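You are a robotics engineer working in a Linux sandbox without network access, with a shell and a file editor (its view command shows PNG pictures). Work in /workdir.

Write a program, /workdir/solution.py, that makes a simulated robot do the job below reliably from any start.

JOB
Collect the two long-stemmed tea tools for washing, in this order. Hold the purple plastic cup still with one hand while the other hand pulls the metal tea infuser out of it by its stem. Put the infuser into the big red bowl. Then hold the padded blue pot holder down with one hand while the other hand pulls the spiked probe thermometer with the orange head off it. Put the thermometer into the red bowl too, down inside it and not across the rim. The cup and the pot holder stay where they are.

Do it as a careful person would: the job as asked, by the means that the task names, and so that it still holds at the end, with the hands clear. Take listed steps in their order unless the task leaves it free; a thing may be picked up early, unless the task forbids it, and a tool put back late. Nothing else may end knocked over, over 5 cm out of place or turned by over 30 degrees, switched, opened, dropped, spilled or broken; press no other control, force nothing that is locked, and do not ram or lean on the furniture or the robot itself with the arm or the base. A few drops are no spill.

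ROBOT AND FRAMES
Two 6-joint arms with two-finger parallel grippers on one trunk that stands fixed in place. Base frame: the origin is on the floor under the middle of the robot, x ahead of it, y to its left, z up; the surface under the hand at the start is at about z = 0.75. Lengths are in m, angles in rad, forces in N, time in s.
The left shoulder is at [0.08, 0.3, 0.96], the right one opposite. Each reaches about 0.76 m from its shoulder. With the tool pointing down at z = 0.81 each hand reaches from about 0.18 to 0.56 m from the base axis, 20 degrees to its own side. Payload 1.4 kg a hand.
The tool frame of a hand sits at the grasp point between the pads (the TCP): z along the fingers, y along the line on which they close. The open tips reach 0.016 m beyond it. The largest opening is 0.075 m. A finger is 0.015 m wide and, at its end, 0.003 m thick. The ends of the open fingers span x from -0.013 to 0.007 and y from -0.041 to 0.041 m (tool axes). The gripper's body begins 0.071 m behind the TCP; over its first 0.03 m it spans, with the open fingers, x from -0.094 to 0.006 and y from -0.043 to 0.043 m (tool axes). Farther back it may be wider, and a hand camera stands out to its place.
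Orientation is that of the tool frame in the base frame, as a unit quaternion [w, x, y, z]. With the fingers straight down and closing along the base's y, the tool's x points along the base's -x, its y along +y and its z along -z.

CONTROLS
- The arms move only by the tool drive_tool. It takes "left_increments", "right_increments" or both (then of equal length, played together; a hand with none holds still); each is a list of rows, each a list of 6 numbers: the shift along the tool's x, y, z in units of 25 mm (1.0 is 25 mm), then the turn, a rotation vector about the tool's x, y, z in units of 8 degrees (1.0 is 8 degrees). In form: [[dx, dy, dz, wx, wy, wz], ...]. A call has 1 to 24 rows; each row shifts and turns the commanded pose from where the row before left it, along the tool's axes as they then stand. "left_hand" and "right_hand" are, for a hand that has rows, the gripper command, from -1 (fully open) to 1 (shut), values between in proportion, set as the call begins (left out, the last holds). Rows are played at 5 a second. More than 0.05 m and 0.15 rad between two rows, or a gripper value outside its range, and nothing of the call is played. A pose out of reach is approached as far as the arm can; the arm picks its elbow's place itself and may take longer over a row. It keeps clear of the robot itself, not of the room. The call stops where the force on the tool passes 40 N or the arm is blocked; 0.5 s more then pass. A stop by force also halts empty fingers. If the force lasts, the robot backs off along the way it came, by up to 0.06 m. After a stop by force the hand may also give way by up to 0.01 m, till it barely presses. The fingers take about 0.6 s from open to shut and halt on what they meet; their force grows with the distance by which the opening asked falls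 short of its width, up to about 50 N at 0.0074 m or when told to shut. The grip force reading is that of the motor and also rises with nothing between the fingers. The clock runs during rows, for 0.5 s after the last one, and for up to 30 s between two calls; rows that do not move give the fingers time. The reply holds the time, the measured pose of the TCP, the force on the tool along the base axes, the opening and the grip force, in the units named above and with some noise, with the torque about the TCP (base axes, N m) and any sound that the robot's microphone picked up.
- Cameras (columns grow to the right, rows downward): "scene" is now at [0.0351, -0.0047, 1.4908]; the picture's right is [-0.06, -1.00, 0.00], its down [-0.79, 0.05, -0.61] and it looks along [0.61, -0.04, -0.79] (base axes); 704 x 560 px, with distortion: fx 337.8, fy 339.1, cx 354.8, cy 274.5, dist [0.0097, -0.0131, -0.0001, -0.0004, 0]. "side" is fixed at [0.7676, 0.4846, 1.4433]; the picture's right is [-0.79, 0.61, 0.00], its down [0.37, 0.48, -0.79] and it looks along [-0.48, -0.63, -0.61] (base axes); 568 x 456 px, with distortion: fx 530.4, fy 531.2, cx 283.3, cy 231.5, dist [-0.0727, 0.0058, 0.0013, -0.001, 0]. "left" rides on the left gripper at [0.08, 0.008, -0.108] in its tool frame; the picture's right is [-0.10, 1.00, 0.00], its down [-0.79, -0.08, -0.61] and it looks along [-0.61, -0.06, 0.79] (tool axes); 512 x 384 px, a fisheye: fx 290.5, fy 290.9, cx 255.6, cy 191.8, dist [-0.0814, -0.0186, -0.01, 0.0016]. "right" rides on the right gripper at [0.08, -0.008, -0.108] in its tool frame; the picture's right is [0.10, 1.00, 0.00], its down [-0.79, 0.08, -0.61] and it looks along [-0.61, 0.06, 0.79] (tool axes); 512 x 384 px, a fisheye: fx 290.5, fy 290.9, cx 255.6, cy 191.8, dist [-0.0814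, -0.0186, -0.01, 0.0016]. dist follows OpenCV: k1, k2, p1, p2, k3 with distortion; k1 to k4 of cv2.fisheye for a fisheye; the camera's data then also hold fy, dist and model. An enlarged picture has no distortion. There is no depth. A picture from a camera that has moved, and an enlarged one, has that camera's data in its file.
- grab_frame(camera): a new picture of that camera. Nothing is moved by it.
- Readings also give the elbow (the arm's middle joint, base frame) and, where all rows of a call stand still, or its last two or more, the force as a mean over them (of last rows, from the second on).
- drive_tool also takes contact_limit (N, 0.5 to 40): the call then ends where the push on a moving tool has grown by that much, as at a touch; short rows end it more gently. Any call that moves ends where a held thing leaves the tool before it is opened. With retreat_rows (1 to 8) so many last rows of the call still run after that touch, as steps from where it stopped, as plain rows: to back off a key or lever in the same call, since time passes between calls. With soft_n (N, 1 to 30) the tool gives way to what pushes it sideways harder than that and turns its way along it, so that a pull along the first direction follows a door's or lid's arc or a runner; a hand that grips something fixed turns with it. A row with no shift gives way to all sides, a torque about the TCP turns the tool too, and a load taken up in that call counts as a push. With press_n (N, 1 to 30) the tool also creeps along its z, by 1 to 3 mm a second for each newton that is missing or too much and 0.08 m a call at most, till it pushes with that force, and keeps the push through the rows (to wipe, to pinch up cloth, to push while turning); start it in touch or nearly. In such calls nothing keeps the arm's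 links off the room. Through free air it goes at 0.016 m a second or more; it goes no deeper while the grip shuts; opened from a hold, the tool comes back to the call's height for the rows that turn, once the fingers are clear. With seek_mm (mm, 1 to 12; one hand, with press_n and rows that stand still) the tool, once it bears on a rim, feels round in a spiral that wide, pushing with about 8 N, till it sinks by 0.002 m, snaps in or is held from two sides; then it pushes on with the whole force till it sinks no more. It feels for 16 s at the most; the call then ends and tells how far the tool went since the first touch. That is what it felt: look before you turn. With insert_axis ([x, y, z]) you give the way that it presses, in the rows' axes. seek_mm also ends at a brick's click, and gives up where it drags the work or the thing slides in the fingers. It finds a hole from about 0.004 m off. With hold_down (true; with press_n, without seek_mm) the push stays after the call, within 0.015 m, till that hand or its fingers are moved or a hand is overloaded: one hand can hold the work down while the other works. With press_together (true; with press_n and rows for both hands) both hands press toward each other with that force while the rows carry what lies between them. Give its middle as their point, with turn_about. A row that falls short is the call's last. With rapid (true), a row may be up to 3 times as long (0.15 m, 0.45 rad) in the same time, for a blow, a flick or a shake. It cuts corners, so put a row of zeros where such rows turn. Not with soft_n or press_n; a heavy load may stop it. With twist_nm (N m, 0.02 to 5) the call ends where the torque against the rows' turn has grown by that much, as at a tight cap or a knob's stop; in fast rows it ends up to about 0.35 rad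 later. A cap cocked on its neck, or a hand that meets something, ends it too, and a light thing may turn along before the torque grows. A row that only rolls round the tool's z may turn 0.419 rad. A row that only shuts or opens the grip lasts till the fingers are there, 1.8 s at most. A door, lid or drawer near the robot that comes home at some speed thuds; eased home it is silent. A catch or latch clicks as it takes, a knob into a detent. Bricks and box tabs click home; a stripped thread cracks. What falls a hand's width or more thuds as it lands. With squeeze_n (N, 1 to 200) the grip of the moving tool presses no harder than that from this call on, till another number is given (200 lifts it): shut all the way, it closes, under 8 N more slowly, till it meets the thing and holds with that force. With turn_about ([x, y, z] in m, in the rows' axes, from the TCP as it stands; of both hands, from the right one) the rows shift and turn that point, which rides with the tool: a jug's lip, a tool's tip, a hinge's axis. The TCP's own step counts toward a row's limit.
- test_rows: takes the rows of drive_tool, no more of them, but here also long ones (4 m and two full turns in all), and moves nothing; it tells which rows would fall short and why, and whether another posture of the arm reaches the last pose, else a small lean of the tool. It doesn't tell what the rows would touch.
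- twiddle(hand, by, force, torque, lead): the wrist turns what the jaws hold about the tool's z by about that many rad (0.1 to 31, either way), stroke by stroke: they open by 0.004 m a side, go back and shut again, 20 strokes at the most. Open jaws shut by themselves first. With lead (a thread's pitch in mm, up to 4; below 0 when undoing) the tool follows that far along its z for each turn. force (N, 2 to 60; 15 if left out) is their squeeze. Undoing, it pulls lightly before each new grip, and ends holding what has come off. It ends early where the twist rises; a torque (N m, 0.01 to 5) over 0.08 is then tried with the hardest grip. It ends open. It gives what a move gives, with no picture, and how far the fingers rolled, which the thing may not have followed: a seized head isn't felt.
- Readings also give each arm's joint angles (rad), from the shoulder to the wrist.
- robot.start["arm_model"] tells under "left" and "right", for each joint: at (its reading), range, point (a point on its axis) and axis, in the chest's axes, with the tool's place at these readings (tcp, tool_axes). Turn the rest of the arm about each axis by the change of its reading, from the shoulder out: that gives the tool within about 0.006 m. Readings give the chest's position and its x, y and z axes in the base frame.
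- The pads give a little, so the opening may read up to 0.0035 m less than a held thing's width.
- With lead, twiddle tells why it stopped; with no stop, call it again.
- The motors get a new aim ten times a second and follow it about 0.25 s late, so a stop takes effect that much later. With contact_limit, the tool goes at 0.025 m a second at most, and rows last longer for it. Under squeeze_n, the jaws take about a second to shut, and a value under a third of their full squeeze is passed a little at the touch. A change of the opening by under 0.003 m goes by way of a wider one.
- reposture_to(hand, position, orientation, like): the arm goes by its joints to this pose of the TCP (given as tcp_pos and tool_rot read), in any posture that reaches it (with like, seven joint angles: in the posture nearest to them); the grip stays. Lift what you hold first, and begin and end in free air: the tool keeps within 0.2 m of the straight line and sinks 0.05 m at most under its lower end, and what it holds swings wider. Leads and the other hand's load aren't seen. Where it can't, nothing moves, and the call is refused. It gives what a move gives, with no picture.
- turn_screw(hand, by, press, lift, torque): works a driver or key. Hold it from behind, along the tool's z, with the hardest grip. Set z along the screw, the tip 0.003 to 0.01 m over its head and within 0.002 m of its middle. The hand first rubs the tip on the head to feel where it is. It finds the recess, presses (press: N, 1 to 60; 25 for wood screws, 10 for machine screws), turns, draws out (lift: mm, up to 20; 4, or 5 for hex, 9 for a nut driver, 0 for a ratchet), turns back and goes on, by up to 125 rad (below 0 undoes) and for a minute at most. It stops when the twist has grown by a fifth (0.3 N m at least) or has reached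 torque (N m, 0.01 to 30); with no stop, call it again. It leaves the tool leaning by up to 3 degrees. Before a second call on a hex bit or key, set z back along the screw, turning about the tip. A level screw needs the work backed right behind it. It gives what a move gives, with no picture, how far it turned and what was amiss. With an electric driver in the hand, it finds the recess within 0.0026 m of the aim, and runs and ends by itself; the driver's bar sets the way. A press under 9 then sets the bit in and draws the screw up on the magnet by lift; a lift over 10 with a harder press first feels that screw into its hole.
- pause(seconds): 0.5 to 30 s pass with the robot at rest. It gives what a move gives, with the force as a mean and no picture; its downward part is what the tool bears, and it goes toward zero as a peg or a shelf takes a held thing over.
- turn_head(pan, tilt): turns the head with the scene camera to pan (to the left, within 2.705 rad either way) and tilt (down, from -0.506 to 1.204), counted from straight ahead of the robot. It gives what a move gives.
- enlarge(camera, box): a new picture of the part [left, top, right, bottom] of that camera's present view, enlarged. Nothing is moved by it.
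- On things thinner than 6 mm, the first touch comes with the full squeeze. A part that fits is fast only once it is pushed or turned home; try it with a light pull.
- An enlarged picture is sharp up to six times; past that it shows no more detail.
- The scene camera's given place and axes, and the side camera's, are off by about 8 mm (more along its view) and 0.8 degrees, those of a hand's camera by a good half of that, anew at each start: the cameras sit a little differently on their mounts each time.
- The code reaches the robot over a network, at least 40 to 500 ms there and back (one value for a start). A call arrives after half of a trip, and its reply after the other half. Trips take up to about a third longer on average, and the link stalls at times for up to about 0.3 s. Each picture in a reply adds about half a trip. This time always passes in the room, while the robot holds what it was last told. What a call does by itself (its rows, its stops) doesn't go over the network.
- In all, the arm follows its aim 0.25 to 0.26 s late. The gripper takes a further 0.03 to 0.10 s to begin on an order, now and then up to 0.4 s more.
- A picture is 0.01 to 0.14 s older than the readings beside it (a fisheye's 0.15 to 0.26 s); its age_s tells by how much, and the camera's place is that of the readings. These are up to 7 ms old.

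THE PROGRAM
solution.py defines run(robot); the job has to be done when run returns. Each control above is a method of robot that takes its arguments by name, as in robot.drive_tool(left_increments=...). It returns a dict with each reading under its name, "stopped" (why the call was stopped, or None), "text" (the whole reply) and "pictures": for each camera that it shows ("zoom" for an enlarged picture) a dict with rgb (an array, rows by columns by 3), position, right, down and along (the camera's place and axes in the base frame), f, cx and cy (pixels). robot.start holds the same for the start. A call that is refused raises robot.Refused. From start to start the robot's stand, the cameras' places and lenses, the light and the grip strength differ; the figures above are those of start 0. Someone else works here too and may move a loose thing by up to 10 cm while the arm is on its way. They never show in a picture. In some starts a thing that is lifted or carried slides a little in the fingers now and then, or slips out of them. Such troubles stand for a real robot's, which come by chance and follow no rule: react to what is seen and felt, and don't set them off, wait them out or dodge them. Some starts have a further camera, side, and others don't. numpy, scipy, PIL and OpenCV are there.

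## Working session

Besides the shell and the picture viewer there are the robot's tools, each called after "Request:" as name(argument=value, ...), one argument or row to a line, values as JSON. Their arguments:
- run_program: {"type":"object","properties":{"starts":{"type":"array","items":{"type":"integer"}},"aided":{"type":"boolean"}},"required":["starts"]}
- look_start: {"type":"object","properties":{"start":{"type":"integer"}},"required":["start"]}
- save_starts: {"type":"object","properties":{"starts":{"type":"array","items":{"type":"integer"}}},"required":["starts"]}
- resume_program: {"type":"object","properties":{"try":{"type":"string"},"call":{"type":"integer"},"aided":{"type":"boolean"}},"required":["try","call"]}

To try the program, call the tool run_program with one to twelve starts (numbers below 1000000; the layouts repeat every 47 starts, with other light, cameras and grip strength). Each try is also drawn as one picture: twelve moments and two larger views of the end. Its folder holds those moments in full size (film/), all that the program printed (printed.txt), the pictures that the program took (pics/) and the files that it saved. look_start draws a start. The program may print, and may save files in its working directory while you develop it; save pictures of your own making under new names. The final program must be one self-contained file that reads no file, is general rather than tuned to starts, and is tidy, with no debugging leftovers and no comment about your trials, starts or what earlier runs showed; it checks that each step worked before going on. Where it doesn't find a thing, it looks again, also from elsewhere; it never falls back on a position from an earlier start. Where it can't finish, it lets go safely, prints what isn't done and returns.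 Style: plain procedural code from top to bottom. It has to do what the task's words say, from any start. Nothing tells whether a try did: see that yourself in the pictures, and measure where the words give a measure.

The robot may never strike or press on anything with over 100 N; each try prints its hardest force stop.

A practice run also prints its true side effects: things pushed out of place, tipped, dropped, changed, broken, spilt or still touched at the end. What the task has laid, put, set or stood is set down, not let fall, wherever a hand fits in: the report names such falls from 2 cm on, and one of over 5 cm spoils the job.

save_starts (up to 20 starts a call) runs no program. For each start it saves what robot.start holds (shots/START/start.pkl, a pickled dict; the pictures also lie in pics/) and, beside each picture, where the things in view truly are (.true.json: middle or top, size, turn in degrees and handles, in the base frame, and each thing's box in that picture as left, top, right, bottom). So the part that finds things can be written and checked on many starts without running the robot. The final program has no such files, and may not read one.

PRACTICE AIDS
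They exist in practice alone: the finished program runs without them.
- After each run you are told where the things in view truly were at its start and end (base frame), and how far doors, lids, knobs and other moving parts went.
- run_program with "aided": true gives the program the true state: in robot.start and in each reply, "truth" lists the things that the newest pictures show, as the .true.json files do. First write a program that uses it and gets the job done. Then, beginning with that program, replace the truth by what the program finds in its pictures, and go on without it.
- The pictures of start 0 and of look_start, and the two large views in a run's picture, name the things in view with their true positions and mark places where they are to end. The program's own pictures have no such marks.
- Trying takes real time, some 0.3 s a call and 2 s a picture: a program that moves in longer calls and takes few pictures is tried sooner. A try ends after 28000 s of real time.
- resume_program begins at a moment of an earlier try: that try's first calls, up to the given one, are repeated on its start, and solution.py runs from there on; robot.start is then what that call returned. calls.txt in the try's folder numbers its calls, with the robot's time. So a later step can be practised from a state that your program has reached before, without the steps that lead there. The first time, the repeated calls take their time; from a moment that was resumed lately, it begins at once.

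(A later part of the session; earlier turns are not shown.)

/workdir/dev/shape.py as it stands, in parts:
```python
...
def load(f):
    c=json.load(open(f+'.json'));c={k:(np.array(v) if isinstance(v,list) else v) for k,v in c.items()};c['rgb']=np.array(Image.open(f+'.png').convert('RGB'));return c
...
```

```bash
mkdir -p /workdir/src && cd /workdir/src && cat > 1_head.py <<'EOF'
"""Takes the tea infuser out of the cup and the thermometer off the pot holder, and lays both in the bowl.

The arms' readings are off by some millimetres and degrees, so every picture refines one estimate that holds
both the arms' errors and the places of the things. Hand poses are searched for against a model of the table.
"""
import cv2
import numpy as np
from scipy.optimize import differential_evolution
from scipy.spatial.distance import cdist
from scipy.spatial.transform import Rotation

UP = np.array([0.0, 0.0, 1.0])
TABLE = 0.75
MAT = 0.004
OPEN = 0.075
OTHER = {'left': 'right', 'right': 'left'}
JOINTS = [0, 1, 3, 4, 5, 6]

# Profiles (radius, height over the foot) and sizes of the things.
CUP = np.array([[0.0266, 0], [0.0357, 0.095]])
BOWL = np.array([[0.051, 0], [0.0675, 0.015], [0.0806, 0.03], [0.0913, 0.043], [0.097, 0.06], [0.103, 0.078],
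                 [0.107, 0.096], [0.1095, 0.101]])
BOWL_INSIDE = np.array([[0, 0.007], [0.05, 0.007], [0.064, 0.017], [0.077, 0.032], [0.087, 0.045], [0.093, 0.061],
                        [0.099, 0.079], [0.104, 0.101]])
PAD_SIDE, PAD_TOP = 0.184, 0.012
PROBE_TIP = 0.154
INFUSER_LENGTH, STEM_GRIP = 0.14, 0.108

# Where each unknown lies in the estimate. An arm has six joint offsets, a shift of its base and a small shift and
# turn that hold only near its last picture. A thing has x, y, the height of its foot and its turn.
SLOT = {'left': slice(0, 15), 'right': slice(15, 30), 'scene': slice(30, 36), 'cup': slice(36, 40),
        'bowl': slice(40, 44), 'pad': slice(44, 48), 'head': slice(48, 52)}
ARM_SPREAD = np.array([0.015, 0.015, 0.02, 0.045, 0.04, 0.045, 0.007, 0.004, 0.004] + [0.0012] * 3 + [0.006] * 3)
SCENE_SPREAD = np.array([0.008, 0.008, 0.01, 0.015, 0.015, 0.015])
FOOT = {'cup': TABLE, 'bowl': TABLE + MAT, 'pad': TABLE, 'head': TABLE + PAD_TOP}
COLOUR = {'cup': 'purple', 'bowl': 'red', 'pad': 'blue', 'head': 'red'}

S = {}


# ---------------------------------------------------------------- geometry

def unit(v):
    return np.asarray(v, float) / np.linalg.norm(v)


def turn(vector):
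    return cv2.Rodrigues(np.asarray(vector, float))[0]


def turn_vector(matrix):
    return Rotation.from_matrix(matrix).as_rotvec()


def level(heading):
    return np.array([np.cos(np.radians(heading)), np.sin(np.radians(heading)), 0.0])


def heading_of(v):
    return np.degrees(np.arctan2(v[1], v[0]))


def frame(heading, pitch, roll=0.0):
    """Tool axes that point along a heading and down by a pitch (degrees). Unrolled, the camera is underneath."""
    z = level(heading) * np.cos(np.radians(pitch)) - UP * np.sin(np.radians(pitch))
    y = level(heading + 90)
    return np.column_stack([np.cross(y, z), y, z]) @ turn([0, 0, np.radians(roll)])


def lathe(profile, n=48):
    a = np.arange(n) * 2 * np.pi / n
    return np.vstack([np.column_stack([r * np.cos(a), r * np.sin(a), np.full(n, z)]) for r, z in profile])


def slab(length, width, corner, heights):
    a = (np.arange(32) + 0.5) * np.pi / 16
    x = np.sign(np.cos(a)) * (length / 2 - corner) + corner * np.cos(a)
    y = np.sign(np.sin(a)) * (width / 2 - corner) + corner * np.sin(a)
    return np.vstack([np.column_stack([x, y, np.full(32, z)]) for z in heights])


def rod(a, b, radius, n):
    return np.column_stack([np.linspace(a, b, n), np.full(n, radius)])


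def balls(points, radius):
    return np.column_stack([points, np.full(len(points), radius)])


def moved(spheres, p, R):
    return np.column_stack([spheres[:, :3] @ R.T + p, spheres[:, 3]])


def gap(a, b):
    return (cdist(a[:, :3], b[:, :3]) - a[:, 3:] - b[:, 3]).min()


def from_profile(points, foot, profile):
    """Distance of points from the wall of a round thing."""
    q = np.column_stack([np.hypot(*(points[:, :2] - foot[:2]).T), points[:, 2] - foot[2]])[:, None] - profile[:-1]
    edge = np.diff(profile, axis=0)
    t = np.clip((q * edge).sum(2) / (edge * edge).sum(1), 0, 1)
    return np.linalg.norm(q - t[..., None] * edge, axis=2).min(1)


SHAPE = {'cup': lathe(CUP), 'bowl': lathe(BOWL), 'pad': slab(PAD_SIDE, PAD_SIDE, 0.034, [0.005, 0.009]),
         'head': np.vstack([slab(0.0756, 0.0274, 0.0128, [0.004, 0.0123]), slab(0.068, 0.02, 0.009, [0.0005, 0.0165])])}

# Both tools as spheres, lying along x: the infuser from its basket's end, the thermometer from its head's middle.
INFUSER = np.vstack([balls(lathe([(0.018, h) for h in (0.002, 0.023, 0.044)], 10)[:, [2, 0, 1]], 0.002),
                     rod([0.05, 0, 0], [0.12, 0, 0], 0.003, 8), rod([0.13, 0, 0], [0.134, 0, 0], 0.009, 2)])
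THERMOMETER = np.vstack([balls(slab(0.06, 0.012, 0.0055, [0])[::2], 0.008),
                         rod([0.04, 0, 0], [PROBE_TIP - 0.002, 0, 0], 0.002, 12)])


def place(name):
    x, y, z, yaw = S['x'][SLOT[name]]
    return np.array([x, y, z]), turn([0, 0, yaw])

EOF
cat > 2_arm.py <<'EOF'

# ---------------------------------------------------------------- the arms and the room they need

def joints(hand):
    return np.array(S['now'][hand + '_joint angles'], float)


def chain(hand, q):
    """TCP, tool axes, joint points and joint axes of the arm model at the angles q."""
    model = S['model'][hand]
    R, t, points, axes = np.eye(3), S['chest'], [], []
    for k in JOINTS:
        points.append(R @ model['point'][k] + t)
        axes.append(R @ model['axis'][k])
        R = R @ turn(model['axis'][k] * (q[k] - model['at'][k]))
        t = points[-1] - R @ model['point'][k]
    return R @ model['tcp'] + t, R @ model['tool_axes'].T, np.array(points), np.array(axes)


def true_chain(hand, q, x=None):
    error = (S['x'] if x is None else x)[SLOT[hand]]
    p, R, points, axes = chain(hand, q + np.insert(error[:6], 2, 0))
    return p + error[6:9] + error[9:12], turn(error[12:]) @ R, points + error[6:9], axes


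def pose(hand):
    return true_chain(hand, joints(hand))[:2]


def solve(hand, p, R, q):
    """Joint angles near q that bring the tool nearest to a pose, and by how much they miss it."""
    low, high = S['model'][hand]['range'].T + np.array([[0.06], [-0.06]])
    low[2:6], high[2], high[5] = [0, 0.42, low[4], 0.25], 0, 2.9
    q = np.clip(q, low, high)
    for _ in range(20):
        at, axes_now, points, axes = true_chain(hand, q)
        error = np.r_[p - at, 0.2 * cv2.Rodrigues(R @ axes_now.T)[0][:, 0]]
        J = np.vstack([np.cross(axes, at - points).T, 0.2 * axes.T])
        step = np.insert(np.linalg.solve(J.T @ J + 1e-5 * np.eye(6), J.T @ error), 2, 0)
        after = np.clip(q + step * min(1, 0.5 / (np.abs(step).max() + 1e-9)), low, high)
        if np.abs(after - q).max() < 5e-4:
            break
        q = after
    return q, np.linalg.norm(error)


def finger():
    points = []
    for z in np.linspace(0.0145, -0.063, 11):
        edge = np.interp(z, [-0.063, -0.056, -0.047, -0.033, -0.014, 0.016], [-0.094, -0.078, -0.06, -0.046, -0.032, -0.007])
        thick = np.interp(z, [-0.063, -0.051, -0.015, 0.016], [0.024, 0.0205, 0.0055, 0.003])
        for x in np.linspace(edge + 0.0015, 0.0075, 2 + int((0.009 - edge) / 0.012)):
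            points += [[x, y, z] for y in ([0.0015, thick - 0.0015] if thick > 0.005 else [thick / 2])]
    return balls(np.array(points), 0.002)


FINGER = finger()
RAILS = balls(np.array([[x, y, z] for x in np.linspace(-0.089, 0.003, 9) for y in np.linspace(-0.04, 0.04, 8)
                        for z in (-0.071, -0.087) if z > -0.08 or abs(y) > 0.039 or abs(x + 0.043) > 0.045]), 0.006)
MOTOR = rod([-0.044, 0, -0.11], [-0.044, 0, -0.19], 0.035, 4)
LENS = np.vstack([rod([-0.01, 0, -0.118], [0.075, 0, -0.118], 0.008, 9), [[0.086, 0, -0.116, 0.016]]])


def parts(hand, q, opening):
    """The arm as groups of spheres: two fingers, rails, motor, camera, three links and what the hand holds."""
    p, R, points, _ = true_chain(hand, q)
    one = FINGER + [0, opening / 2, 0, 0]
    lens = LENS + np.outer(np.linspace(0, 1, len(LENS)), [0, S['eye'][hand]['position'][1], 0, 0])
    groups = [moved(g, p, R) for g in (one, one * [1, -1, 1, 1], RAILS, MOTOR, lens)]
    groups += [rod(points[1], points[2], 0.05, 5), rod(points[2], points[3], 0.045, 7), rod(points[3], points[4], 0.04, 3)]
    return groups + ([moved(S['load'][hand], p, R)] if hand in S['load'] else [])


def body(hand, q=None, opening=None):
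    return np.vstack(parts(hand, joints(hand) if q is None else q,
                           S['now'][hand + '_gripper_width'] if opening is None else opening))


def room(spheres, skip=()):
    """The least distance of spheres from the table and the things on it."""
    spheres = spheres[spheres[:, 2] - spheres[:, 3] < TABLE + 0.19]
    if not len(spheres):
        return 0.04
    P, away = spheres[:, :3], [np.full(len(spheres), 0.08)]
    if 'table' not in skip:
        away.append(P[:, 2] - TABLE - MAT)
    if 'bowl' not in skip:
        foot = place('bowl')[0]
        away.append(from_profile(P, foot, np.vstack([[0, 0.004], BOWL[1:]]) - [0.002, 0]) - 0.003)
    if 'cup' not in skip:
        foot = place('cup')[0]
        away.append(from_profile(P, foot, CUP))
    if 'pad' not in skip:
        foot, R = place('pad')
        out = np.abs((P - foot) @ R) - [PAD_SIDE / 2, PAD_SIDE / 2, PAD_TOP]
        away.append(np.linalg.norm(np.maximum(out, 0), axis=1) + np.minimum(out.max(1), 0))
    least = (np.min(away, 0) - spheres[:, 3]).min()
    return min([least, 0.04] + [gap(spheres, s) for name, s in S['lying'].items() if name not in skip])

EOF
cd /workdir && cat > dev/p1.py <<'EOF'
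import pickle,sys,time
exec(open('src/1_head.py').read()+open('src/2_arm.py').read())
def fake(cup,dcup=(0,0),dbowl=(0,0),dpad=(0,0)):
    s=pickle.load(open('shots/6/start.pkl','rb'))
    S['now']=s;S['chest']=np.array(s['chest position'])
    S['model']={h:{k:np.array(v,float) for k,v in m.items()} for h,m in s['arm_model'].items()}
    S['x']=np.zeros(52);cup=np.array(cup)
    S['x'][SLOT['cup']]=[*(cup+dcup),0.75,0];S['x'][SLOT['bowl']]=[*(cup+[-0.16,-0.2]+dbowl),0.754,0]
    S['x'][SLOT['pad']]=[*(cup+[-0.191,0.019]+dpad),0.75,0];S['x'][SLOT['head']]=[*(cup+[-0.18,0.064]+dpad),0.762,-np.pi/2]
    S['eye']={'left':dict(position=[0.08,0.008,-0.108]),'right':dict(position=[0.08,-0.008,-0.108])};S['load']={}
    S['lying']={'thermometer':moved(THERMOMETER,place('head')[0]+0.0085*UP,place('head')[1]),'infuser':moved(INFUSER,place('cup')[0]+0.004*UP,frame(0,0)*[-1,-1,1])}
if __name__=='__main__':
  for cup in [(0.61,0.05),(0.66,0.15),(0.61,0.15),(0.66,0.10)]:
    fake(cup);c=place('cup')[0]
    for roll,bl in((0,[(-100,-50),(15,35),(0.045,0.065),(0.005,0.015)]),(180,[(-110,-50),(30,50),(0.04,0.06),(0.0,0.012)])):
        def score(v,show=False):
            h,p,z,short,h2,p2=v
            seed=np.array([0,1,0,1,0.6,0.6,2.0 if roll else -1])
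            q,m=solve('left',c+z*UP-short*level(h),frame(h,p,roll),seed)
            L=parts('left',q,0.064);a=min(room(np.vstack(L[2:])),room(np.vstack(L[:2]),['cup']));L=np.vstack(L)
            R=frame(h2,p2);P=c+0.112*UP-0.007*R[:,2];q2=np.array([0.6,1.1,0,0.8,0,1.6,0]);o=[a];ms=[m]
            for dz,w in((0,0.026),(0.05,0.026),(0.11,0.006)):
                q2,m2=solve('right',P+dz*UP,R,q2);B=body('right',q2,w);o+=[room(B,['infuser']),gap(B,L)];ms.append(m2)
            if show:print(cup,roll,v.round(3),(np.array(o)*1000).round(),(np.array(ms)*1000).round(1),q.round(2),q2.round(2))
            return 10*sum(ms)+np.exp(-np.array(o)/0.006).sum()*0.01
        t=time.time();o=differential_evolution(score,bl+[(0,50),(3,14)],popsize=5,maxiter=25,seed=0,polish=False);score(o.x,True);print(time.time()-t)
EOF
python3 dev/p1.py
```

```text
(0.61, 0.05) 0 [-9.0054e+01  2.5181e+01  6.1000e-02  1.5000e-02  2.4617e+01  8.1960e+00] [12. 12. 11. 18. 17. 30. 46.] [0. 0. 0. 0.] [ 0.19  1.41  0.    0.44  0.92  0.47 -1.16] [ 0.61  0.7   0.    1.57 -0.55  1.75  0.03]
13.161872863769531
(0.61, 0.05) 180 [-8.8271e+01  3.4710e+01  6.0000e-02  9.0000e-03  1.5023e+01  1.3291e+01] [13. 14. 29. 30. 26. 30. 36.] [0.  0.  0.  0.1] [0.14 1.5  0.   0.47 0.93 0.63 1.87] [ 0.66  0.72  0.    1.44 -0.34  1.96  0.1 ]
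14.994525671005249
(0.66, 0.15) 0 [-7.7038e+01  2.3395e+01  6.5000e-02  1.5000e-02  4.0206e+01  3.1010e+00] [12.  9. 10. 10. 21. 25. 46.] [0. 0. 0. 0.] [ 0.01  1.4   0.    0.49  0.76  0.47 -1.03] [ 0.63  1.12  0.    0.87 -0.37  1.5  -0.  ]
12.828680515289307
(0.66, 0.15) 180 [-7.5352e+01  3.4489e+01  6.0000e-02  1.2000e-02  1.8933e+01  9.5420e+00] [12. 13. 26. 26. 26. 30. 40.] [0. 0. 0. 0.] [-0.03  1.52  0.    0.43  0.88  0.64  1.95] [0.73 1.27 0.   0.47 0.02 1.96 0.07]
14.576071739196777
(0.61, 0.15) 0 [-8.6932e+01  2.4686e+01  6.2000e-02  1.5000e-02  2.7127e+01  5.8530e+00] [12. 11. 10. 18. 18. 30. 46.] [0. 0. 0. 0.] [ 0.    1.41  0.    0.43  1.18  0.43 -1.43] [ 0.75  0.94  0.    1.17 -0.43  1.85  0.03]
13.661628484725952
(0.61, 0.15) 180 [-8.5403e+01  3.5046e+01  5.9000e-02  1.2000e-02  1.6020e+01  1.3807e+01] [12. 14. 31. 30. 26. 30. 38.] [0. 0. 0. 0.] [-0.04  1.49  0.    0.47  1.12  0.61  1.64] [ 0.8   1.03  0.    0.86 -0.04  2.07  0.13]
12.813996315002441
(0.66, 0.1) 0 [-7.8523e+01  2.4564e+01  6.2000e-02  1.5000e-02  3.2316e+01  5.7510e+00] [12. 11.  9. 12. 18. 30. 47.] [0. 0. 0. 0.] [ 0.1   1.43  0.    0.43  0.71  0.52 -0.94] [ 0.6   0.97  0.    1.13 -0.42  1.6   0.  ]
10.995071649551392
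(0.66, 0.1) 180 [-7.5946e+01  3.9203e+01  5.3000e-02  1.2000e-02  1.5042e+01  6.6260e+00] [ 9. 11. 23. 30. 13. 30. 32.] [8.2 0.  0.  0. ] [0.07 1.52 0.   0.42 0.85 0.74 2.  ] [ 0.68  1.02  0.    1.   -0.32  1.99  0.05]
11.03623342514038
```

```bash
cd /workdir/src && cat > 3_move.py <<'EOF'

# ---------------------------------------------------------------- moving

def call(robot, **arguments):
    S['now'] = robot.drive_tool(**arguments)
    return not S['now']['stopped']


def friction_band(hand, q):
    """How far each joint's aim must lead before the joint follows."""
    points = chain(hand, q)[2]
    return np.array([0.0035, 0.028 * np.linalg.norm((points[4] - points[1])[:2]), 0, 0.006, 0.006, 0.004, 0.003])


def between(hand, route, step):
    """Joint angles along a route, at most a step of the tool apart."""
    path = []
    for a, b in zip(route, route[1:]):
        (p, R), (p2, R2) = chain(hand, a)[:2], chain(hand, b)[:2]
        span = max(np.linalg.norm(p2 - p), np.linalg.norm(turn_vector(R.T @ R2)) / 4, np.abs(b - a).max() / 8, 1e-6)
        path += list(np.linspace(a, b, int(np.ceil(span / step)) + 1)[1:])
    return path


def drive(robot, hand, route, step=0.025):
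    """Plays a route of joint angles, leading each joint by its friction. A stop raises Trouble."""
    q, slack = joints(hand), S['slack'][hand]
    p, R = chain(hand, q + slack)[:2]
    rows = []
    for goal in between(hand, [q] + route, step):
        band = friction_band(hand, goal)
        q, slack = goal, np.clip(slack + 12 * (goal - q), -band, band)
        p2, R2 = chain(hand, q + slack)[:2]
        w = turn_vector(R.T @ R2)
        n = 1 + int(max(np.linalg.norm(p2 - p) / 0.045, np.linalg.norm(w) / 0.14))
        for _ in range(n):
            rows.append((np.r_[R.T @ (p2 - p) / 0.025, w / np.radians(8)] / n).tolist())
            R = R @ turn(w / n)
        p = p2
    rows.append([0.0] * 6)
    for i in range(0, len(rows), 24):
        if not call(robot, **{hand + '_increments': rows[i:i + 24]}):
            S['slack'][hand] = np.zeros(7)
            raise Trouble('the %s arm was stopped: %s' % (hand, S['now']['stopped']))
    S['slack'][hand] = np.clip(q + slack - joints(hand), -band, band)


def straight(robot, hand, p, R, step=0.01, within=None):
    """Moves the tool along a line; with `within`, it corrects until it is that near."""
    for _ in range(3):
        p0, R0 = pose(hand)
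        w, route = turn_vector(R0.T @ R), [joints(hand)]
        for t in np.linspace(0, 1, 2 + int(np.linalg.norm(p - p0) / 0.02))[1:]:
            route.append(solve(hand, p0 + t * (p - p0), R0 @ turn(t * w), route[-1])[0])
        drive(robot, hand, route[1:], step)
        if within is None or np.linalg.norm(pose(hand)[0] - p) < within:
            return


def posture(hand, p, R):
    return solve(hand, p, R, S['model'][hand]['at'])


def park_posture(hand):
    return posture(hand, np.array([0.34, 0.37 if hand == 'left' else -0.37, TABLE + 0.25]), frame(0, 75))[0]


def travel(robot, hand, goal):
    """Goes to a posture by the shortest of some routes that keeps clear of the things and the other arm."""
    start, other = joints(hand), body(OTHER[hand])

    def free(q):
        spheres = body(hand, q)
        return min(room(spheres), gap(spheres, other))

    def raised(q, height, back):
        p, R = true_chain(hand, q)[:2]
        return solve(hand, p + height * UP - back * unit((p - S['model'][hand]['point'][1]) * [1, 1, 0]), R, q)[0]

    routes = [[]]
    for height, back in ((0.05, 0), (0.1, 0), (0.06, 0.06), (0.15, 0.05)):
        a, b = raised(start, height, back), raised(goal, height, back)
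        routes += [[a], [b], [a, b]]
    routes.append([a, park_posture(hand), b])
    ends, best = min(free(start), free(goal)), (-1, [])
    for via in routes:
        path = between(hand, [start] + via + [goal], 0.02)
        margins = [free(q) - min(0.025, ends - 0.004 + 0.004 * min(i, len(path) - 1 - i)) for i, q in enumerate(path)]
        if min(margins) > best[0]:
            best = min(margins), via
        if best[0] >= 0:
            break
    drive(robot, hand, best[1] + [goal])


def open_to(robot, hand, opening):
    call(robot, **{hand + '_increments': [[0.0] * 6] * 3, hand + '_hand': float(1 - 2 * opening / OPEN)})


def grip(robot, hand, force):
    call(robot, squeeze_n=force, **{hand + '_increments': [[0.0] * 6] * 7, hand + '_hand': 1.0})
    return S['now'][hand + '_gripper_width']


def search(cost, bounds, tries=160):
    """The cheapest point found in a box: spread samples first, then ever smaller steps from the best."""
    rng = np.random.default_rng(0)
    low, high = np.array(bounds, float).T
    least, best = min(((cost(v), v) for v in rng.uniform(low, high, (tries // 3, len(low)))), key=lambda pair: pair[0])
    for spread in np.geomspace(0.25, 0.03, tries):
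        v = np.clip(best + spread * (high - low) * rng.normal(size=len(low)) * (rng.random(len(low)) < 0.6), low, high)
        value = cost(v)
        if value < least:
            least, best = value, v
    return best, least


def penalty(gaps, misses):
    """Grows as gaps shrink and as poses fall out of reach; one gap of nothing costs 1."""
    gaps = np.array(gaps)
    return np.sum(np.exp(-np.maximum(gaps, 0) / 0.006) - np.minimum(gaps, 0) / 0.006) + 150 * np.sum(misses)

EOF
cat > 4_see.py <<'EOF'

# ---------------------------------------------------------------- cameras

def to_pixels(picture, Q):
    """Pixels of points given in the camera's axes."""
    if picture.get('model') == 'fisheye':
        r = np.hypot(Q[:, 0], Q[:, 1]) + 1e-12
        a = np.minimum(np.arctan2(r, Q[:, 2]), 1.15)
        xy = Q[:, :2] * (a * np.polyval(np.r_[picture['dist'][::-1], 1], a * a) / r)[:, None]
    else:
        xy = Q[:, :2] / np.maximum(Q[:, 2:], 0.02)
    return xy * [picture['f'], picture.get('fy', picture['f'])] + [picture['cx'], picture['cy']]


def to_rays(picture, uv):
    xy = (np.atleast_2d(uv) - np.array([picture['cx'], picture['cy']])) / [picture['f'], picture.get('fy', picture['f'])]
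    r = np.linalg.norm(xy, axis=1) + 1e-12
    a = np.arctan(r)
    if picture.get('model') == 'fisheye':
        t = np.linspace(0, 1.15, 400)
        a = np.interp(r, t * np.polyval(np.r_[picture['dist'][::-1], 1], t * t), t)
    return np.column_stack([xy * (np.sin(a) / r)[:, None], np.cos(a)])


def camera_axes(picture):
    return np.array([picture['right'], picture['down'], picture['along']], float)


def viewpoint(picture, x=None):
    """Where the camera of a picture truly was, and its axes as rows."""
    x = S['x'] if x is None else x
    if picture['camera'] == 'scene':
        error = x[SLOT['scene']]
        return picture['position'] + error[:3], camera_axes(picture) @ turn(error[3:]).T
    eye = S['eye'][picture['camera']]
    p, R = true_chain(picture['camera'], joints(picture['camera']), x)[:2]
    return p + R @ eye['position'], eye['axes'] @ R.T


def project(picture, points):
    position, axes = viewpoint(picture)
    return to_pixels(picture, (np.atleast_2d(points) - position) @ axes.T)


def on_plane(picture, uv, z):
    position, axes = viewpoint(picture)
    rays = to_rays(picture, uv) @ axes
    return position + rays * ((z - position[2]) / np.minimum(rays[:, 2], -1e-3))[:, None]


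def silhouette(picture, points):
    """Mask of the convex hull of points."""
    mask = np.zeros(picture['rgb'].shape[:2], np.uint8)
    position, axes = viewpoint(picture)
    Q = (points - position) @ axes.T
    Q = Q[Q[:, 2] > 0.35 * np.linalg.norm(Q, axis=1)]
    if len(Q) > 2:
        cv2.fillConvexPoly(mask, cv2.convexHull(to_pixels(picture, Q).round().astype(np.int32)), 1)
    return mask


def skin(spheres):
    directions = np.vstack([np.eye(3), -np.eye(3), lathe([(0.82, -0.57), (0.82, 0.57)], 6)])
    return (spheres[:, None, :3] + spheres[:, None, 3:] * directions).reshape(-1, 3)


def grown(mask, pixels):
    return cv2.dilate(mask, cv2.getStructuringElement(cv2.MORPH_ELLIPSE, (2 * pixels + 1,) * 2))


def hidden(picture):
    """Mask of what the arms cover, and of the picture's border."""
    mask = np.ones(picture['rgb'].shape[:2], np.uint8)
    mask[1:-1, 1:-1] = 0
    for hand in OTHER:
        groups = parts(hand, joints(hand), S['now'][hand + '_gripper_width'])
        own = hand == picture['camera']
        for spheres in groups[:3] + groups[8:] if own else groups:
            mask |= silhouette(picture, skin(spheres + [0, 0, 0, 0 if own else 0.008]))
    if picture.get('model') == 'fisheye':
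        v, u = np.indices(mask.shape)
        mask[np.hypot(u - picture['cx'], v - picture['cy']) > 0.93 * picture['f']] = 1
    return grown(mask, 2)


def colour_masks(picture):
    g = np.log(cv2.GaussianBlur(picture['rgb'].astype(np.float32), (0, 0), 0.9) + 6)
    a, b = g[..., 0] - g[..., 1], g[..., 2] - g[..., 1]
    masks = {'purple': (a > 0.1) & (b > 0.2), 'red': a > 0.65, 'blue': (a < -0.1) & (b > 0.22)}
    return {k: cv2.morphologyEx(m.astype(np.uint8), cv2.MORPH_OPEN, np.ones((3, 3), np.uint8)) for k, m in masks.items()}


def blobs(mask):
    n, labels, stats, _ = cv2.connectedComponentsWithStats(mask)
    return [(labels == k).astype(np.uint8) for k in np.argsort(-stats[:, 4]) if k > 0 and stats[k, 4] > 40]


def take(robot, camera, box=None):
    reply = robot.grab_frame(camera=camera) if box is None else robot.enlarge(camera=camera, box=box)
    picture = dict(reply['pictures'][camera if box is None else 'zoom'], camera=camera)
    return dict(picture, colours=colour_masks(picture))


def find_eye(hand, picture):
    """The camera's place in the tool frame, from where the edges of the open fingers lie in its picture."""
    R = Rotation.from_quat(np.roll(S['now'][hand + '_tool_rot'], -1)).as_matrix()
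    position, axes = (picture['position'] - np.array(S['now'][hand + '_tcp_pos'])) @ R, camera_axes(picture) @ R
    corners = np.array([[0.0072, 0.0392, 0.0161], [0.0097, 0.043, -0.0146], [0.0098, 0.0579, -0.0514],
                        [-0.0038, 0.0372, 0.0155], [-0.0464, 0.0392, -0.033]])
    edges = [(corners[a] * [1, s, 1], corners[b] * [1, s, 1], n) for s in (1, -1)
             for a, b, n in ((0, 1, 12), (1, 2, 16), (0, 3, 5), (3, 4, 18))]
    points = np.vstack([a + np.outer((np.arange(n) + 0.5) / n, b - a) for a, b, n in edges])
    ahead = points + np.vstack([np.tile(0.001 * unit(b - a), (n, 1)) for a, b, n in edges])
    along = to_pixels(picture, (ahead - position) @ axes.T) - to_pixels(picture, (points - position) @ axes.T)
    along /= np.linalg.norm(along, axis=1)[:, None]
    g = cv2.GaussianBlur(np.log(picture['rgb'].astype(np.float32) + 12), (0, 0), 1.2)
    g = np.dstack([g.mean(2), 3 * (g[..., 0] - g[..., 1]), 2 * (g[..., 1] - g[..., 2])])
    slopes = cv2.Sobel(g, cv2.CV_32F, 1, 0), cv2.Sobel(g, cv2.CV_32F, 0, 1)
    for step, n in ((0.0012, 14), (0.0003, 6)):
        trials = position + (np.indices((2 * n + 1,) * 3).reshape(3, -1).T - n) * step
        uv = to_pixels(picture, (points - trials[:, None]).reshape(-1, 3) @ axes.T).reshape(len(trials), -1, 2)
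        gx, gy = [cv2.remap(s, uv.astype(np.float32), None, cv2.INTER_LINEAR) for s in slopes]
        across = np.linalg.norm(gx * along[:, 1:] - gy * along[:, :1], axis=2)
        position = trials[np.sqrt(across).mean(1).argmax()]
    return {'position': position, 'axes': axes}


# ---------------------------------------------------------------- the estimate

def shape_at(name, x=None):
    values = (S['x'] if x is None else x)[SLOT[name]]
    return SHAPE[name] @ turn([0, 0, values[3]]).T + values[:3]


def beyond(rays, points):
    """By what angle each ray passes outside the silhouette of a convex set of points."""
    w = unit(rays.mean(0))
    e = unit(np.cross(w, [0.8, 0.5, 0.1]))
    flat = points @ np.array([e, np.cross(w, e)]).T / np.maximum(points @ w, 1e-3)[:, None]
    hull = points[cv2.convexHull(flat.astype(np.float32), returnPoints=False)[:, 0]]
    normals = np.cross(hull, np.roll(hull, -1, 0))
    normals *= (-np.sign(normals @ points.mean(0)) / (np.linalg.norm(normals, axis=1) + 1e-15))[:, None]
    return (rays @ normals.T).max(1)


def outlines(picture, names):
    """For each thing, rays along the free outline of the blobs that lie about where it is expected."""
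    expected = {name: silhouette(picture, shape_at(name)) for name in names}
    covered, found = hidden(picture), {}
    for name in names:
        near, mask = grown(expected[name], 22), np.zeros_like(covered)
        rivals = [m for other, m in expected.items() if other != name and COLOUR[other] == COLOUR[name]]
        for blob in blobs(picture['colours'][COLOUR[name]]):
            if (blob & near).sum() > 0.5 * blob.sum() and all((blob & m).sum() <= (blob & expected[name]).sum() for m in rivals):
                mask |= blob
        if mask.sum() <= max(100, 0.15 * (expected[name] > covered).sum()):
            continue
        uv = np.vstack(cv2.findContours(mask, cv2.RETR_EXTERNAL, cv2.CHAIN_APPROX_NONE)[0])[:, 0]
        rays = to_rays(picture, uv)
        keep = (beyond(rays, rays) * picture['f'] > -2.5) & (covered[uv[:, 1], uv[:, 0]] == 0)
        if name in ('cup', 'pad'):
            keep &= grown(picture['colours']['red'], 4)[uv[:, 1], uv[:, 0]] == 0
        if keep.sum() > 50:
            found[name] = rays[keep][::1 + keep.sum() // 60]
    return found


def loosened(P, name, shift, angle):
    P = P.copy()
    P[SLOT[name], SLOT[name]] += np.diag([shift, shift, min(shift / 5, 0.003), angle]) ** 2
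    return P


def reset(name, values, spread):
    """Forgets what was known of a part of the estimate."""
    where = np.arange(len(S['x']))[name if isinstance(name, slice) else SLOT[name]]
    S['x'][where], S['P'][where, :], S['P'][:, where] = values, 0, 0
    S['P'][where, where] = np.square(spread)


def fit(picture, seen, P):
    """The estimate that best fits both the outlines and what was known: its cost, values, covariance and misfits."""
    position = viewpoint(picture)[0]
    sigma = np.concatenate([np.full(len(rays), np.hypot(0.6 / picture['f'], (0.004 if name == 'pad' else 0.0005)
                                                        / np.linalg.norm(place(name)[0] - position)))
                            for name, rays in seen.items()])
    share = np.concatenate([np.full(len(rays), 12 / len(rays)) for rays in seen.values()])
    free = np.concatenate([np.arange(len(P))[SLOT[name]] for name in [picture['camera'], *seen]])

    def misfit(x):
        position, axes = viewpoint(picture, x)
        return (np.concatenate([beyond(rays, (shape_at(name, x) - position) @ axes.T) for name, rays in seen.items()])
                + 0.8 / picture['f']) / sigma

    x, known = S['x'].copy(), np.linalg.inv(P)
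    for scale in (40, 20, 10, 5, 3, 2, 1.5, 1.5, 1.5):
        r, J = misfit(x), np.zeros((len(sigma), len(x)))
        for k in free:
            J[:, k] = (misfit(x + 1e-4 * np.eye(len(x))[k]) - r) / 1e-4
        weight = share / (1 + (r / scale) ** 2) / max(1, scale / 5)
        H = known + J.T @ (J * weight[:, None])
        x += np.linalg.solve(H, known @ (S['x'] - x) - J.T @ (weight * r))
    r = misfit(x)
    cost = (x - S['x']) @ known @ (x - S['x']) + 2.25 * share @ np.log1p(r * r / 2.25)
    pieces = np.split(np.abs(r), np.cumsum([len(rays) for rays in seen.values()])[:-1])
    return cost, x, np.linalg.inv(H), {name: np.median(piece) for name, piece in zip(seen, pieces)}


def absorb(picture, names):
    """Refines the estimate with a picture, allowing that things were moved; returns the things that it showed."""
    if picture['camera'] != 'scene':
        stop = SLOT[picture['camera']].stop
        reset(slice(stop - 6, stop), 0, ARM_SPREAD[-6:])
    seen = outlines(picture, names)
    while seen:
        P = S['P']
        for name in seen:
            P = loosened(P, name, 0.0005, 0.005)
        best = fit(picture, seen, P)
        for _ in range(2):
            if best[0] < 16 + 8 * len(seen):
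                break
            trials = [(fit(picture, seen, loosened(P, name, 0.03, 0.3)), name) for name in seen]
            result, name = min(trials, key=lambda trial: trial[0][0])
            if result[0] > best[0] - 14:
                break
            best, P = result, loosened(P, name, 0.03, 0.3)
        worst = max(best[3], key=best[3].get)
        if best[3][worst] < 2:
            S['x'], S['P'] = best[1:3]
            break
        del seen[worst]
    update_lying()
    return list(seen)


def update_lying():
    if S['infuser'] == 'cup':
        S['lying']['infuser'] = moved(INFUSER, place('cup')[0] + 0.004 * UP, turn([0, -np.pi / 2, 0]))
    if S['thermometer'] == 'out':
        S['lying']['thermometer'] = moved(THERMOMETER, place('head')[0] + 0.0085 * UP, place('head')[1])


def things():
    return ['cup', 'bowl', 'pad'] + ['head'] * (S['thermometer'] == 'out')


def look(robot, hand):
    return absorb(take(robot, hand), [name for name in things() if name != 'pad'])


def line_contrast(picture, start, direction):
    """How much a line on the table stands out from what lies beside it."""
    points = start + np.outer(np.linspace(0.045, 0.13, 20), direction)
    g = np.log(cv2.GaussianBlur(picture['rgb'].astype(np.float32), (0, 0), 0.7) + 10)
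    middle, one, two = [cv2.remap(g, project(picture, points + side * np.cross(UP, direction)).astype(np.float32)[None],
                                  None, cv2.INTER_LINEAR)[0] for side in (0, 0.006, -0.006)]
    return np.median(np.minimum(np.linalg.norm(middle - one, axis=1), np.linalg.norm(middle - two, axis=1)))


def spot(picture, name):
    """Looks over the whole table for a thing by its colour and size, and puts the estimate there if it was elsewhere."""
    height, smallest, largest = {'cup': (0.05, 0.002, 0.016), 'bowl': (0.07, 0.012, 0.08), 'pad': (0.01, 0.005, 0.05),
                                 'head': (0.008, 0.0007, 0.0045)}[name]
    for blob in blobs(picture['colours'][COLOUR[name]]):
        P = on_plane(picture, cv2.convexHull(cv2.findNonZero(blob))[:, 0], FOOT[name] + height)[:, :2].astype(np.float32)
        centre, sides, angle = cv2.minAreaRect(P)
        if not (smallest < cv2.contourArea(P) < largest and 0.15 < centre[0] < 1 and abs(centre[1]) < 0.7):
            continue
        if name in S['found'] and (blob & grown(silhouette(picture, shape_at(name)), 3)).sum() > 0.8 * blob.sum():
            return
        if name == 'head':
            middle = np.r_[centre, FOOT[name] + height]
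            headings = [angle + 90 * (sides[0] < sides[1]) + back + off for back in (0, 180) for off in range(-8, 9)]
            angle = max(headings, key=lambda heading: line_contrast(picture, middle, level(heading)))
        reset(name, [*centre, FOOT[name], np.radians(angle)], [0.04, 0.04, 0.002, 0.2])
        S['found'].add(name)
        return


def table_picture(robot):
    """An enlarged picture of the part of the table that the arms reach."""
    overview = S['overview']
    uv = project(overview, np.array([[x, y, TABLE] for x in (0.27, 0.88) for y in (-0.42, 0.42)]))
    size = np.array(overview['rgb'].shape[1::-1]) - 1
    return take(robot, 'scene', [int(v) for v in np.r_[np.clip(uv.min(0), 0, size), np.clip(uv.max(0), 0, size)]])


def survey(robot):
    picture = table_picture(robot)
    for name in things():
        spot(picture, name)
    return absorb(picture, [name for name in things() if name in S['found']])


def face(robot, pan, tilt):
    S['now'] = robot.turn_head(pan=pan, tilt=tilt)
    reset('scene', 0, SCENE_SPREAD)
    S['overview'] = take(robot, 'scene')

EOF
cat > 5_job.py <<'EOF'

# ---------------------------------------------------------------- the job

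def layout():
    return np.array([place(name)[0] for name in things()])


def changed(before):
    return np.linalg.norm(layout() - before, axis=1).max() > 0.02


def park(robot, hand):
    if np.abs(joints(hand) - park_posture(hand)).max() > 0.1:
        travel(robot, hand, park_posture(hand))


def find_things(robot):
    """Finds the things with the head camera, from other directions too if need be."""
    for pan, tilt in ((0, 0.92), (0.4, 0.85), (-0.4, 0.85), (0, 0.7)):
        face(robot, pan, tilt)
        if len(survey(robot)) == len(things()):
            return
        for name in things():
            spot(S['overview'], name)
    if not S['found'] >= set(things()):
        raise Trouble('not found: ' + ', '.join(sorted(set(things()) - S['found'])))


def cup_pose(heading, pitch, height):
    return place('cup')[0] + height * UP - 0.012 * level(heading), frame(heading, pitch)


def stem_pose(heading, pitch):
    R = frame(heading, pitch)
    return place('cup')[0] + (0.004 + STEM_GRIP) * UP - 0.007 * R[:, 2], R


def plan_pull():
    """How the left hand holds the cup and how the right hand takes the stem, so that both fit."""
    def cost(v):
        q, miss = posture('left', *cup_pose(*v[:3]))
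        left = parts('left', q, 0.066)
        gaps, misses = [room(np.vstack(left[:2]), ['cup']), room(np.vstack(left[2:]))], [miss]
        p, R = stem_pose(*v[3:])
        q = S['model']['right']['at']
        for height, opening in ((0, 0.026), (0.04, 0.026), (0.11, 0.006)):
            q, miss = solve('right', p + height * UP, R, q)
            right = body('right', q, opening)
            gaps += [room(right, ['infuser']), gap(right, np.vstack(left))]
            misses.append(miss)
        return penalty(gaps, misses) + 4 * (v[2] - 0.05)

    v, value = search(cost, [(-100, -35), (15, 38), (0.05, 0.066), (-5, 55), (2, 13)])
    print('plan_pull', v.round(3), round(value, 2))
    return v[:3], v[3:]


def hold_cup(robot):
    """Closes the left hand lightly on the cup; returns how the right hand is to take the stem."""
    open_to(robot, 'left', OPEN)
    for _ in range(5):
        before = layout()
        hold, pull = plan_pull()
        p, R = cup_pose(*hold)
        travel(robot, 'left', posture('left', p - 0.09 * level(hold[0]) + 0.11 * UP, frame(hold[0], 48))[0])
        seen = look(robot, 'left')
        if 'cup' in seen and not changed(before):
            p, R = cup_pose(*hold)
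            travel(robot, 'left', posture('left', p - 0.04 * level(hold[0]) + 0.006 * UP, R)[0])
            seen = look(robot, 'left')
        if 'cup' not in seen or changed(before):
            survey(robot)
            continue
        hold, pull = plan_pull()
        p, R = cup_pose(*hold)
        straight(robot, 'left', p - 0.025 * level(hold[0]), R)
        if 'cup' not in look(robot, 'left') or changed(before):
            survey(robot)
            continue
        straight(robot, 'left', *cup_pose(*hold), step=0.006, within=0.004)
        width = grip(robot, 'left', 9)
        print('cup width', width)
        if 0.052 < width < 0.072:
            S['P'] = loosened(S['P'], 'cup', 0.003, 0)
            look(robot, 'left')
            return pull
        leave_cup(robot)
    raise Trouble('the cup could not be held')


def leave_cup(robot):
    open_to(robot, 'left', OPEN)
    p, R = pose('left')
    straight(robot, 'left', p - 0.05 * unit(R[:, 2] * [1, 1, 0]) + 0.01 * UP, R, step=0.008)


def load(hand, name, shape):
    """Notes that a tool, which lay at a known place, now rides in a hand."""
    p, R = pose(hand)
    S['load'][hand] = moved(S['lying'].pop(name), -p @ R, R.T)
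    S[name] = hand


def pull_infuser(robot):
    pull = hold_cup(robot)
    open_to(robot, 'right', 0.028)
    for back, height, pitch in ((0.2, 0.12, 50), (0.09, 0.08, 30), (0, 0.052, pull[1])):
        p = stem_pose(*pull)[0]
        travel(robot, 'right', posture('right', p - back * level(pull[0]) + height * UP, frame(pull[0], pitch))[0])
        look(robot, 'right')
    straight(robot, 'right', *stem_pose(*pull), step=0.006)
    look(robot, 'right')
    p, R = stem_pose(*pull)
    if np.linalg.norm(pose('right')[0] - p) > 0.003:
        straight(robot, 'right', p, R, step=0.006, within=0.003)
    width = grip(robot, 'right', 40)
    print('stem width', width)
    take(robot, 'right')
    load('right', 'infuser', INFUSER)
    p, R = pose('right')
    straight(robot, 'right', p + 0.112 * UP, R, step=0.006)
    take(robot, 'right')
    leave_cup(robot)
    park(robot, 'left')


def own_frame(spheres, shape):
    """Origin and axes of a tool's shape, given its spheres somewhere else."""
    a, b = shape[:, :3] - shape[:, :3].mean(0), spheres[:, :3] - spheres[:, :3].mean(0)
    R = Rotation.align_vectors(b, a)[0].as_matrix()
    return spheres[:, :3].mean(0) - R @ shape[:, :3].mean(0), R


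def resting(shape, heading, slope, aside):
    """Origin and axes of a tool that lies at a slope in the bowl, as low as it can."""
    R = turn([0, 0, np.radians(heading)]) @ turn([0, -np.radians(slope), 0])
    spheres = moved(shape, aside * R[:, 1], R)
    shifts = np.outer(np.linspace(-0.1, 0.0, 101), level(heading))
    r = np.linalg.norm(spheres[:, :2] + shifts[:, None, :2], axis=2)
    wall = np.interp(r + 0.7 * spheres[:, 3], *BOWL_INSIDE.T, right=1)
    heights = (wall + 0.8 * spheres[:, 3] - spheres[:, 2]).max(1)
    return place('bowl')[0] + aside * R[:, 1] + shifts[heights.argmin()] + (heights.min() + 0.002) * UP, R


def lay_pose(hand, shape, heading, slope, aside, lean):
    origin, R = resting(shape, heading, slope, aside)
    held_at, held_axes = own_frame(S['load'][hand], shape)
    across = held_axes[:, 0]
    upward = unit(across[2] * across - UP)
    tool = R @ turn([np.radians(lean), 0, 0]) @ np.array([across, np.cross(upward, across), upward])
    return origin - tool @ held_at, tool


def lay_in_bowl(robot, hand, name, shape, slopes, opening):
    def cost(v):
        p, R = lay_pose(hand, shape, *v)
        q, miss = posture(hand, p, R)
        groups = parts(hand, q, opening)
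        above = body(hand, solve(hand, p + 0.06 * UP, R, q)[0])
        gaps = [room(np.vstack(groups[:-1])), room(above), room(groups[-1], ['bowl', 'table']) + 0.006]
        return penalty(gaps, [miss]) + 0.01 * (v[1] - slopes[0]) + 2e-4 * v[3] ** 2 + 200 * v[2] ** 2

    for _ in range(4):
        before = layout()
        v, value = search(cost, [(-180, 180), slopes, (-0.015, 0.015), (-25, 25)], 240)
        print('lay', v.round(3), round(value, 2))
        p, R = lay_pose(hand, shape, *v)
        travel(robot, hand, posture(hand, p + 0.1 * UP, R)[0])
        if 'bowl' in look(robot, hand) and not changed(before):
            p, R = lay_pose(hand, shape, *v)
            straight(robot, hand, p + 0.035 * UP, R)
            if 'bowl' in look(robot, hand) and not changed(before):
                break
        survey(robot)
    else:
        raise Trouble('the bowl was not seen')
    straight(robot, hand, *lay_pose(hand, shape, *v), step=0.005, within=0.004)
    take(robot, hand)
    S['lying'][name] = moved(S['load'].pop(hand), *pose(hand))
    S[name] = 'bowl'
    open_to(robot, hand, opening)
    take(robot, hand)
    p, R = pose(hand)
    straight(robot, hand, p - 0.03 * R[:, 2] + 0.06 * UP, R)
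    take(robot, hand)
    park(robot, hand)


def press_pose(u, v, heading, pitch):
    foot, axes = place('pad')
    R = frame(heading, pitch)
    return foot + axes @ [u, v, PAD_TOP] - R @ [0.007, 0, 0.016], R


def head_pose(pitch):
    foot, axes = place('head')
    R = frame(heading_of(axes[:, 0]), pitch)
    p = foot - 0.004 * axes[:, 0]
    return p + (0.002 - (R @ [0.007, 0, 0.016])[2]) * UP, R


def plan_lift():
    """Where the right hand presses on the pot holder and how the left hand takes the thermometer."""
    def cost(v):
        q, miss = posture('right', *press_pose(*v[:4]))
        right = parts('right', q, 0)
        gaps, misses = [room(np.vstack(right[:2]), ['pad', 'table']) - 0.006, room(np.vstack(right[2:]))], [miss]
        q, miss = posture('left', *head_pose(v[4]))
        left = parts('left', q, 0.05)
        gaps += [room(np.vstack(left[2:])), gap(np.vstack(left), np.vstack(right)) - 0.01]
        lifted = S['lying']['thermometer'] + [0, 0, 0.04, 0]
        gaps.append(gap(lifted, np.vstack(right)) - 0.006)
        return penalty(gaps, misses + [miss]) + 3e-4 * (v[4] - 74) ** 2 + 3e-4 * (v[3] - 60) ** 2 + 20 * (v[0] ** 2 + v[1] ** 2)

    v, value = search(cost, [(-0.06, 0.06), (-0.06, 0.06), (-20, 90), (42, 75), (60, 85)], 240)
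    print('plan_lift', v.round(3), round(value, 2))
    return v[:4], v[4]


def lift_thermometer(robot):
    survey(robot)
    press, pitch = plan_lift()
    open_to(robot, 'right', 0)
    p, R = press_pose(*press)
    travel(robot, 'right', posture('right', p + 0.07 * UP, R)[0])
    look(robot, 'right')
    survey(robot)
    p, R = press_pose(*press)
    straight(robot, 'right', p + 0.006 * UP, R, step=0.008)
    call(robot, right_increments=[[0.0] * 6] * 10, press_n=5, hold_down=True, insert_axis=(-UP @ R).tolist())
    print(S['now']['text'], pose('right')[0] - p)
    S['slack']['right'] = np.zeros(7)
    open_to(robot, 'left', 0.05)
    for height in (0.09, 0.035):
        p, R = head_pose(pitch)
        travel(robot, 'left', posture('left', p + height * UP - 0.3 * height * level(heading_of(R[:, 2])), R)[0])
        look(robot, 'left')
    straight(robot, 'left', *head_pose(pitch), step=0.006, within=0.003)
    look(robot, 'left')
    width = grip(robot, 'left', 30)
    print('head width', width)
    look(robot, 'left')
    load('left', 'thermometer', THERMOMETER)
    p, R = pose('left')
    straight(robot, 'left', p + 0.04 * UP - 0.03 * unit(R[:, 2] * [1, 1, 0]), R, step=0.006)
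    take(robot, 'left')
    print(S['now']['text'])
    p, R = pose('right')
    straight(robot, 'right', p + 0.03 * UP - 0.03 * R[:, 2], R)
    park(robot, 'right')


def begin(robot):
    start = robot.start
    S.update(now=start, chest=np.array(start['chest position']), x=np.zeros(52), P=np.eye(52), load={}, lying={},
             found=set(), infuser='cup', thermometer='out', slack={hand: np.zeros(7) for hand in OTHER},
             model={hand: {key: np.array(value, float) for key, value in start['arm_model'][hand].items()} for hand in OTHER})
    S['eye'] = {hand: find_eye(hand, start['pictures'][hand]) for hand in OTHER}
    for hand in OTHER:
        reset(hand, 0, ARM_SPREAD)
        p, R = pose(hand)
        drive(robot, hand, [posture(hand, p + 0.07 * UP, R)[0], park_posture(hand)])


def run(robot):
    begin(robot)
    find_things(robot)
    pull_infuser(robot)
    lay_in_bowl(robot, 'right', 'infuser', INFUSER, (16, 32), 0.026)
    lift_thermometer(robot)
    lay_in_bowl(robot, 'left', 'thermometer', THERMOMETER, (12, 18), 0.04)
    table_picture(robot)
EOF
sed -i 's/^from scipy.optimize import differential_evolution\n//; /differential_evolution/d' 1_head.py
python3 - <<'EOF'
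s=open('/workdir/src/1_head.py').read()
s=s.replace("S = {}\n","S = {}\n\n\nclass Trouble(Exception):\n    \"\"\"A step that did not work.\"\"\"\n")
open('/workdir/src/1_head.py','w').write(s)
EOF
cat > /workdir/src/debug.py <<'EOF'


# ================= development hooks =================
import pickle as _pk, time as _time, traceback as _tb
_LOG = []
class _Rec:
    def __init__(self, robot):
        self._r = robot; self.start = robot.start; self.Refused = robot.Refused; self.n = 0
    def __getattr__(self, name):
        f = getattr(self._r, name)
        def g(**k):
            r = f(**k); self.n += 1; S['n'] = self.n
            if r.get('truth'): S['truth'] = {**S.get('truth', {}), **{t['name']: t for t in r['truth'] if 'centre' in t}}
            if r.get('stopped'): print('   [%d] STOPPED' % self.n, r['stopped'])
            _LOG.append((name, k, dict(r)))
            return r
        return g
_absorb = absorb
_fit = fit
def fit(picture, seen, P):
    r = _fit(picture, seen, P); S['fits'].append((round(r[0]), {k: round(float(v), 1) for k, v in r[3].items()})); return r
def absorb(picture, names):
    S['fits'] = []; x0 = S['x'].copy(); t = _time.process_time()
    h = picture['camera']; p0 = pose(h)[0] if h != 'scene' else 0
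    r = _absorb(picture, names)
    d = {n: (1000 * (S['x'] - x0)[SLOT[n]][:3]).round().astype(int).tolist() for n in r}
    print('   [%s] %s' % (S.get('n'), h), 'dtcp', (1000 * (pose(h)[0] - p0)).round().tolist() if h != 'scene' else '', d, S['fits'][:1], len(S['fits']), S['fits'][-1:] if len(S['fits']) > 1 else '')
    return r
_straight = straight
def straight(robot, hand, p, R, **k):
    _straight(robot, hand, p, R, **k)
    a, b = pose(hand)
    print('   [%s] straight %s' % (S.get('n'), hand), p.round(3), 'err', (1000 * (a - p)).round(1), np.degrees(turn_vector(b @ R.T)).round(1), 'room %.3f gap %.3f' % (room(np.vstack(parts(hand, joints(hand), 0.03)[2:8])), gap(body('left'), body('right'))))
_run = run
def run(robot):
    np.set_printoptions(suppress=True, linewidth=200)
    try:
        _run(_Rec(robot))
    except Exception:
        print(_tb.format_exc())
    print('cpu', _time.process_time(), 'est', {n: S['x'][SLOT[n]].round(4).tolist() for n in ('cup', 'bowl', 'pad', 'head')})
    _pk.dump((dict(robot.start), _LOG), open('log.pkl', 'wb'))
EOF
cat > /workdir/build.sh <<'EOF'
#!/bin/sh
cd /workdir
cat src/[0-9]_*.py > solution.py
[ "$1" = final ] || cat src/debug.py >> solution.py
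python3 -m py_compile solution.py
EOF
chmod +x /workdir/build.sh; /workdir/build.sh; cd /workdir; python3 -m pyflakes solution.py 2>&1 | head
```

```text
python3.13: No module named pyflakes
```

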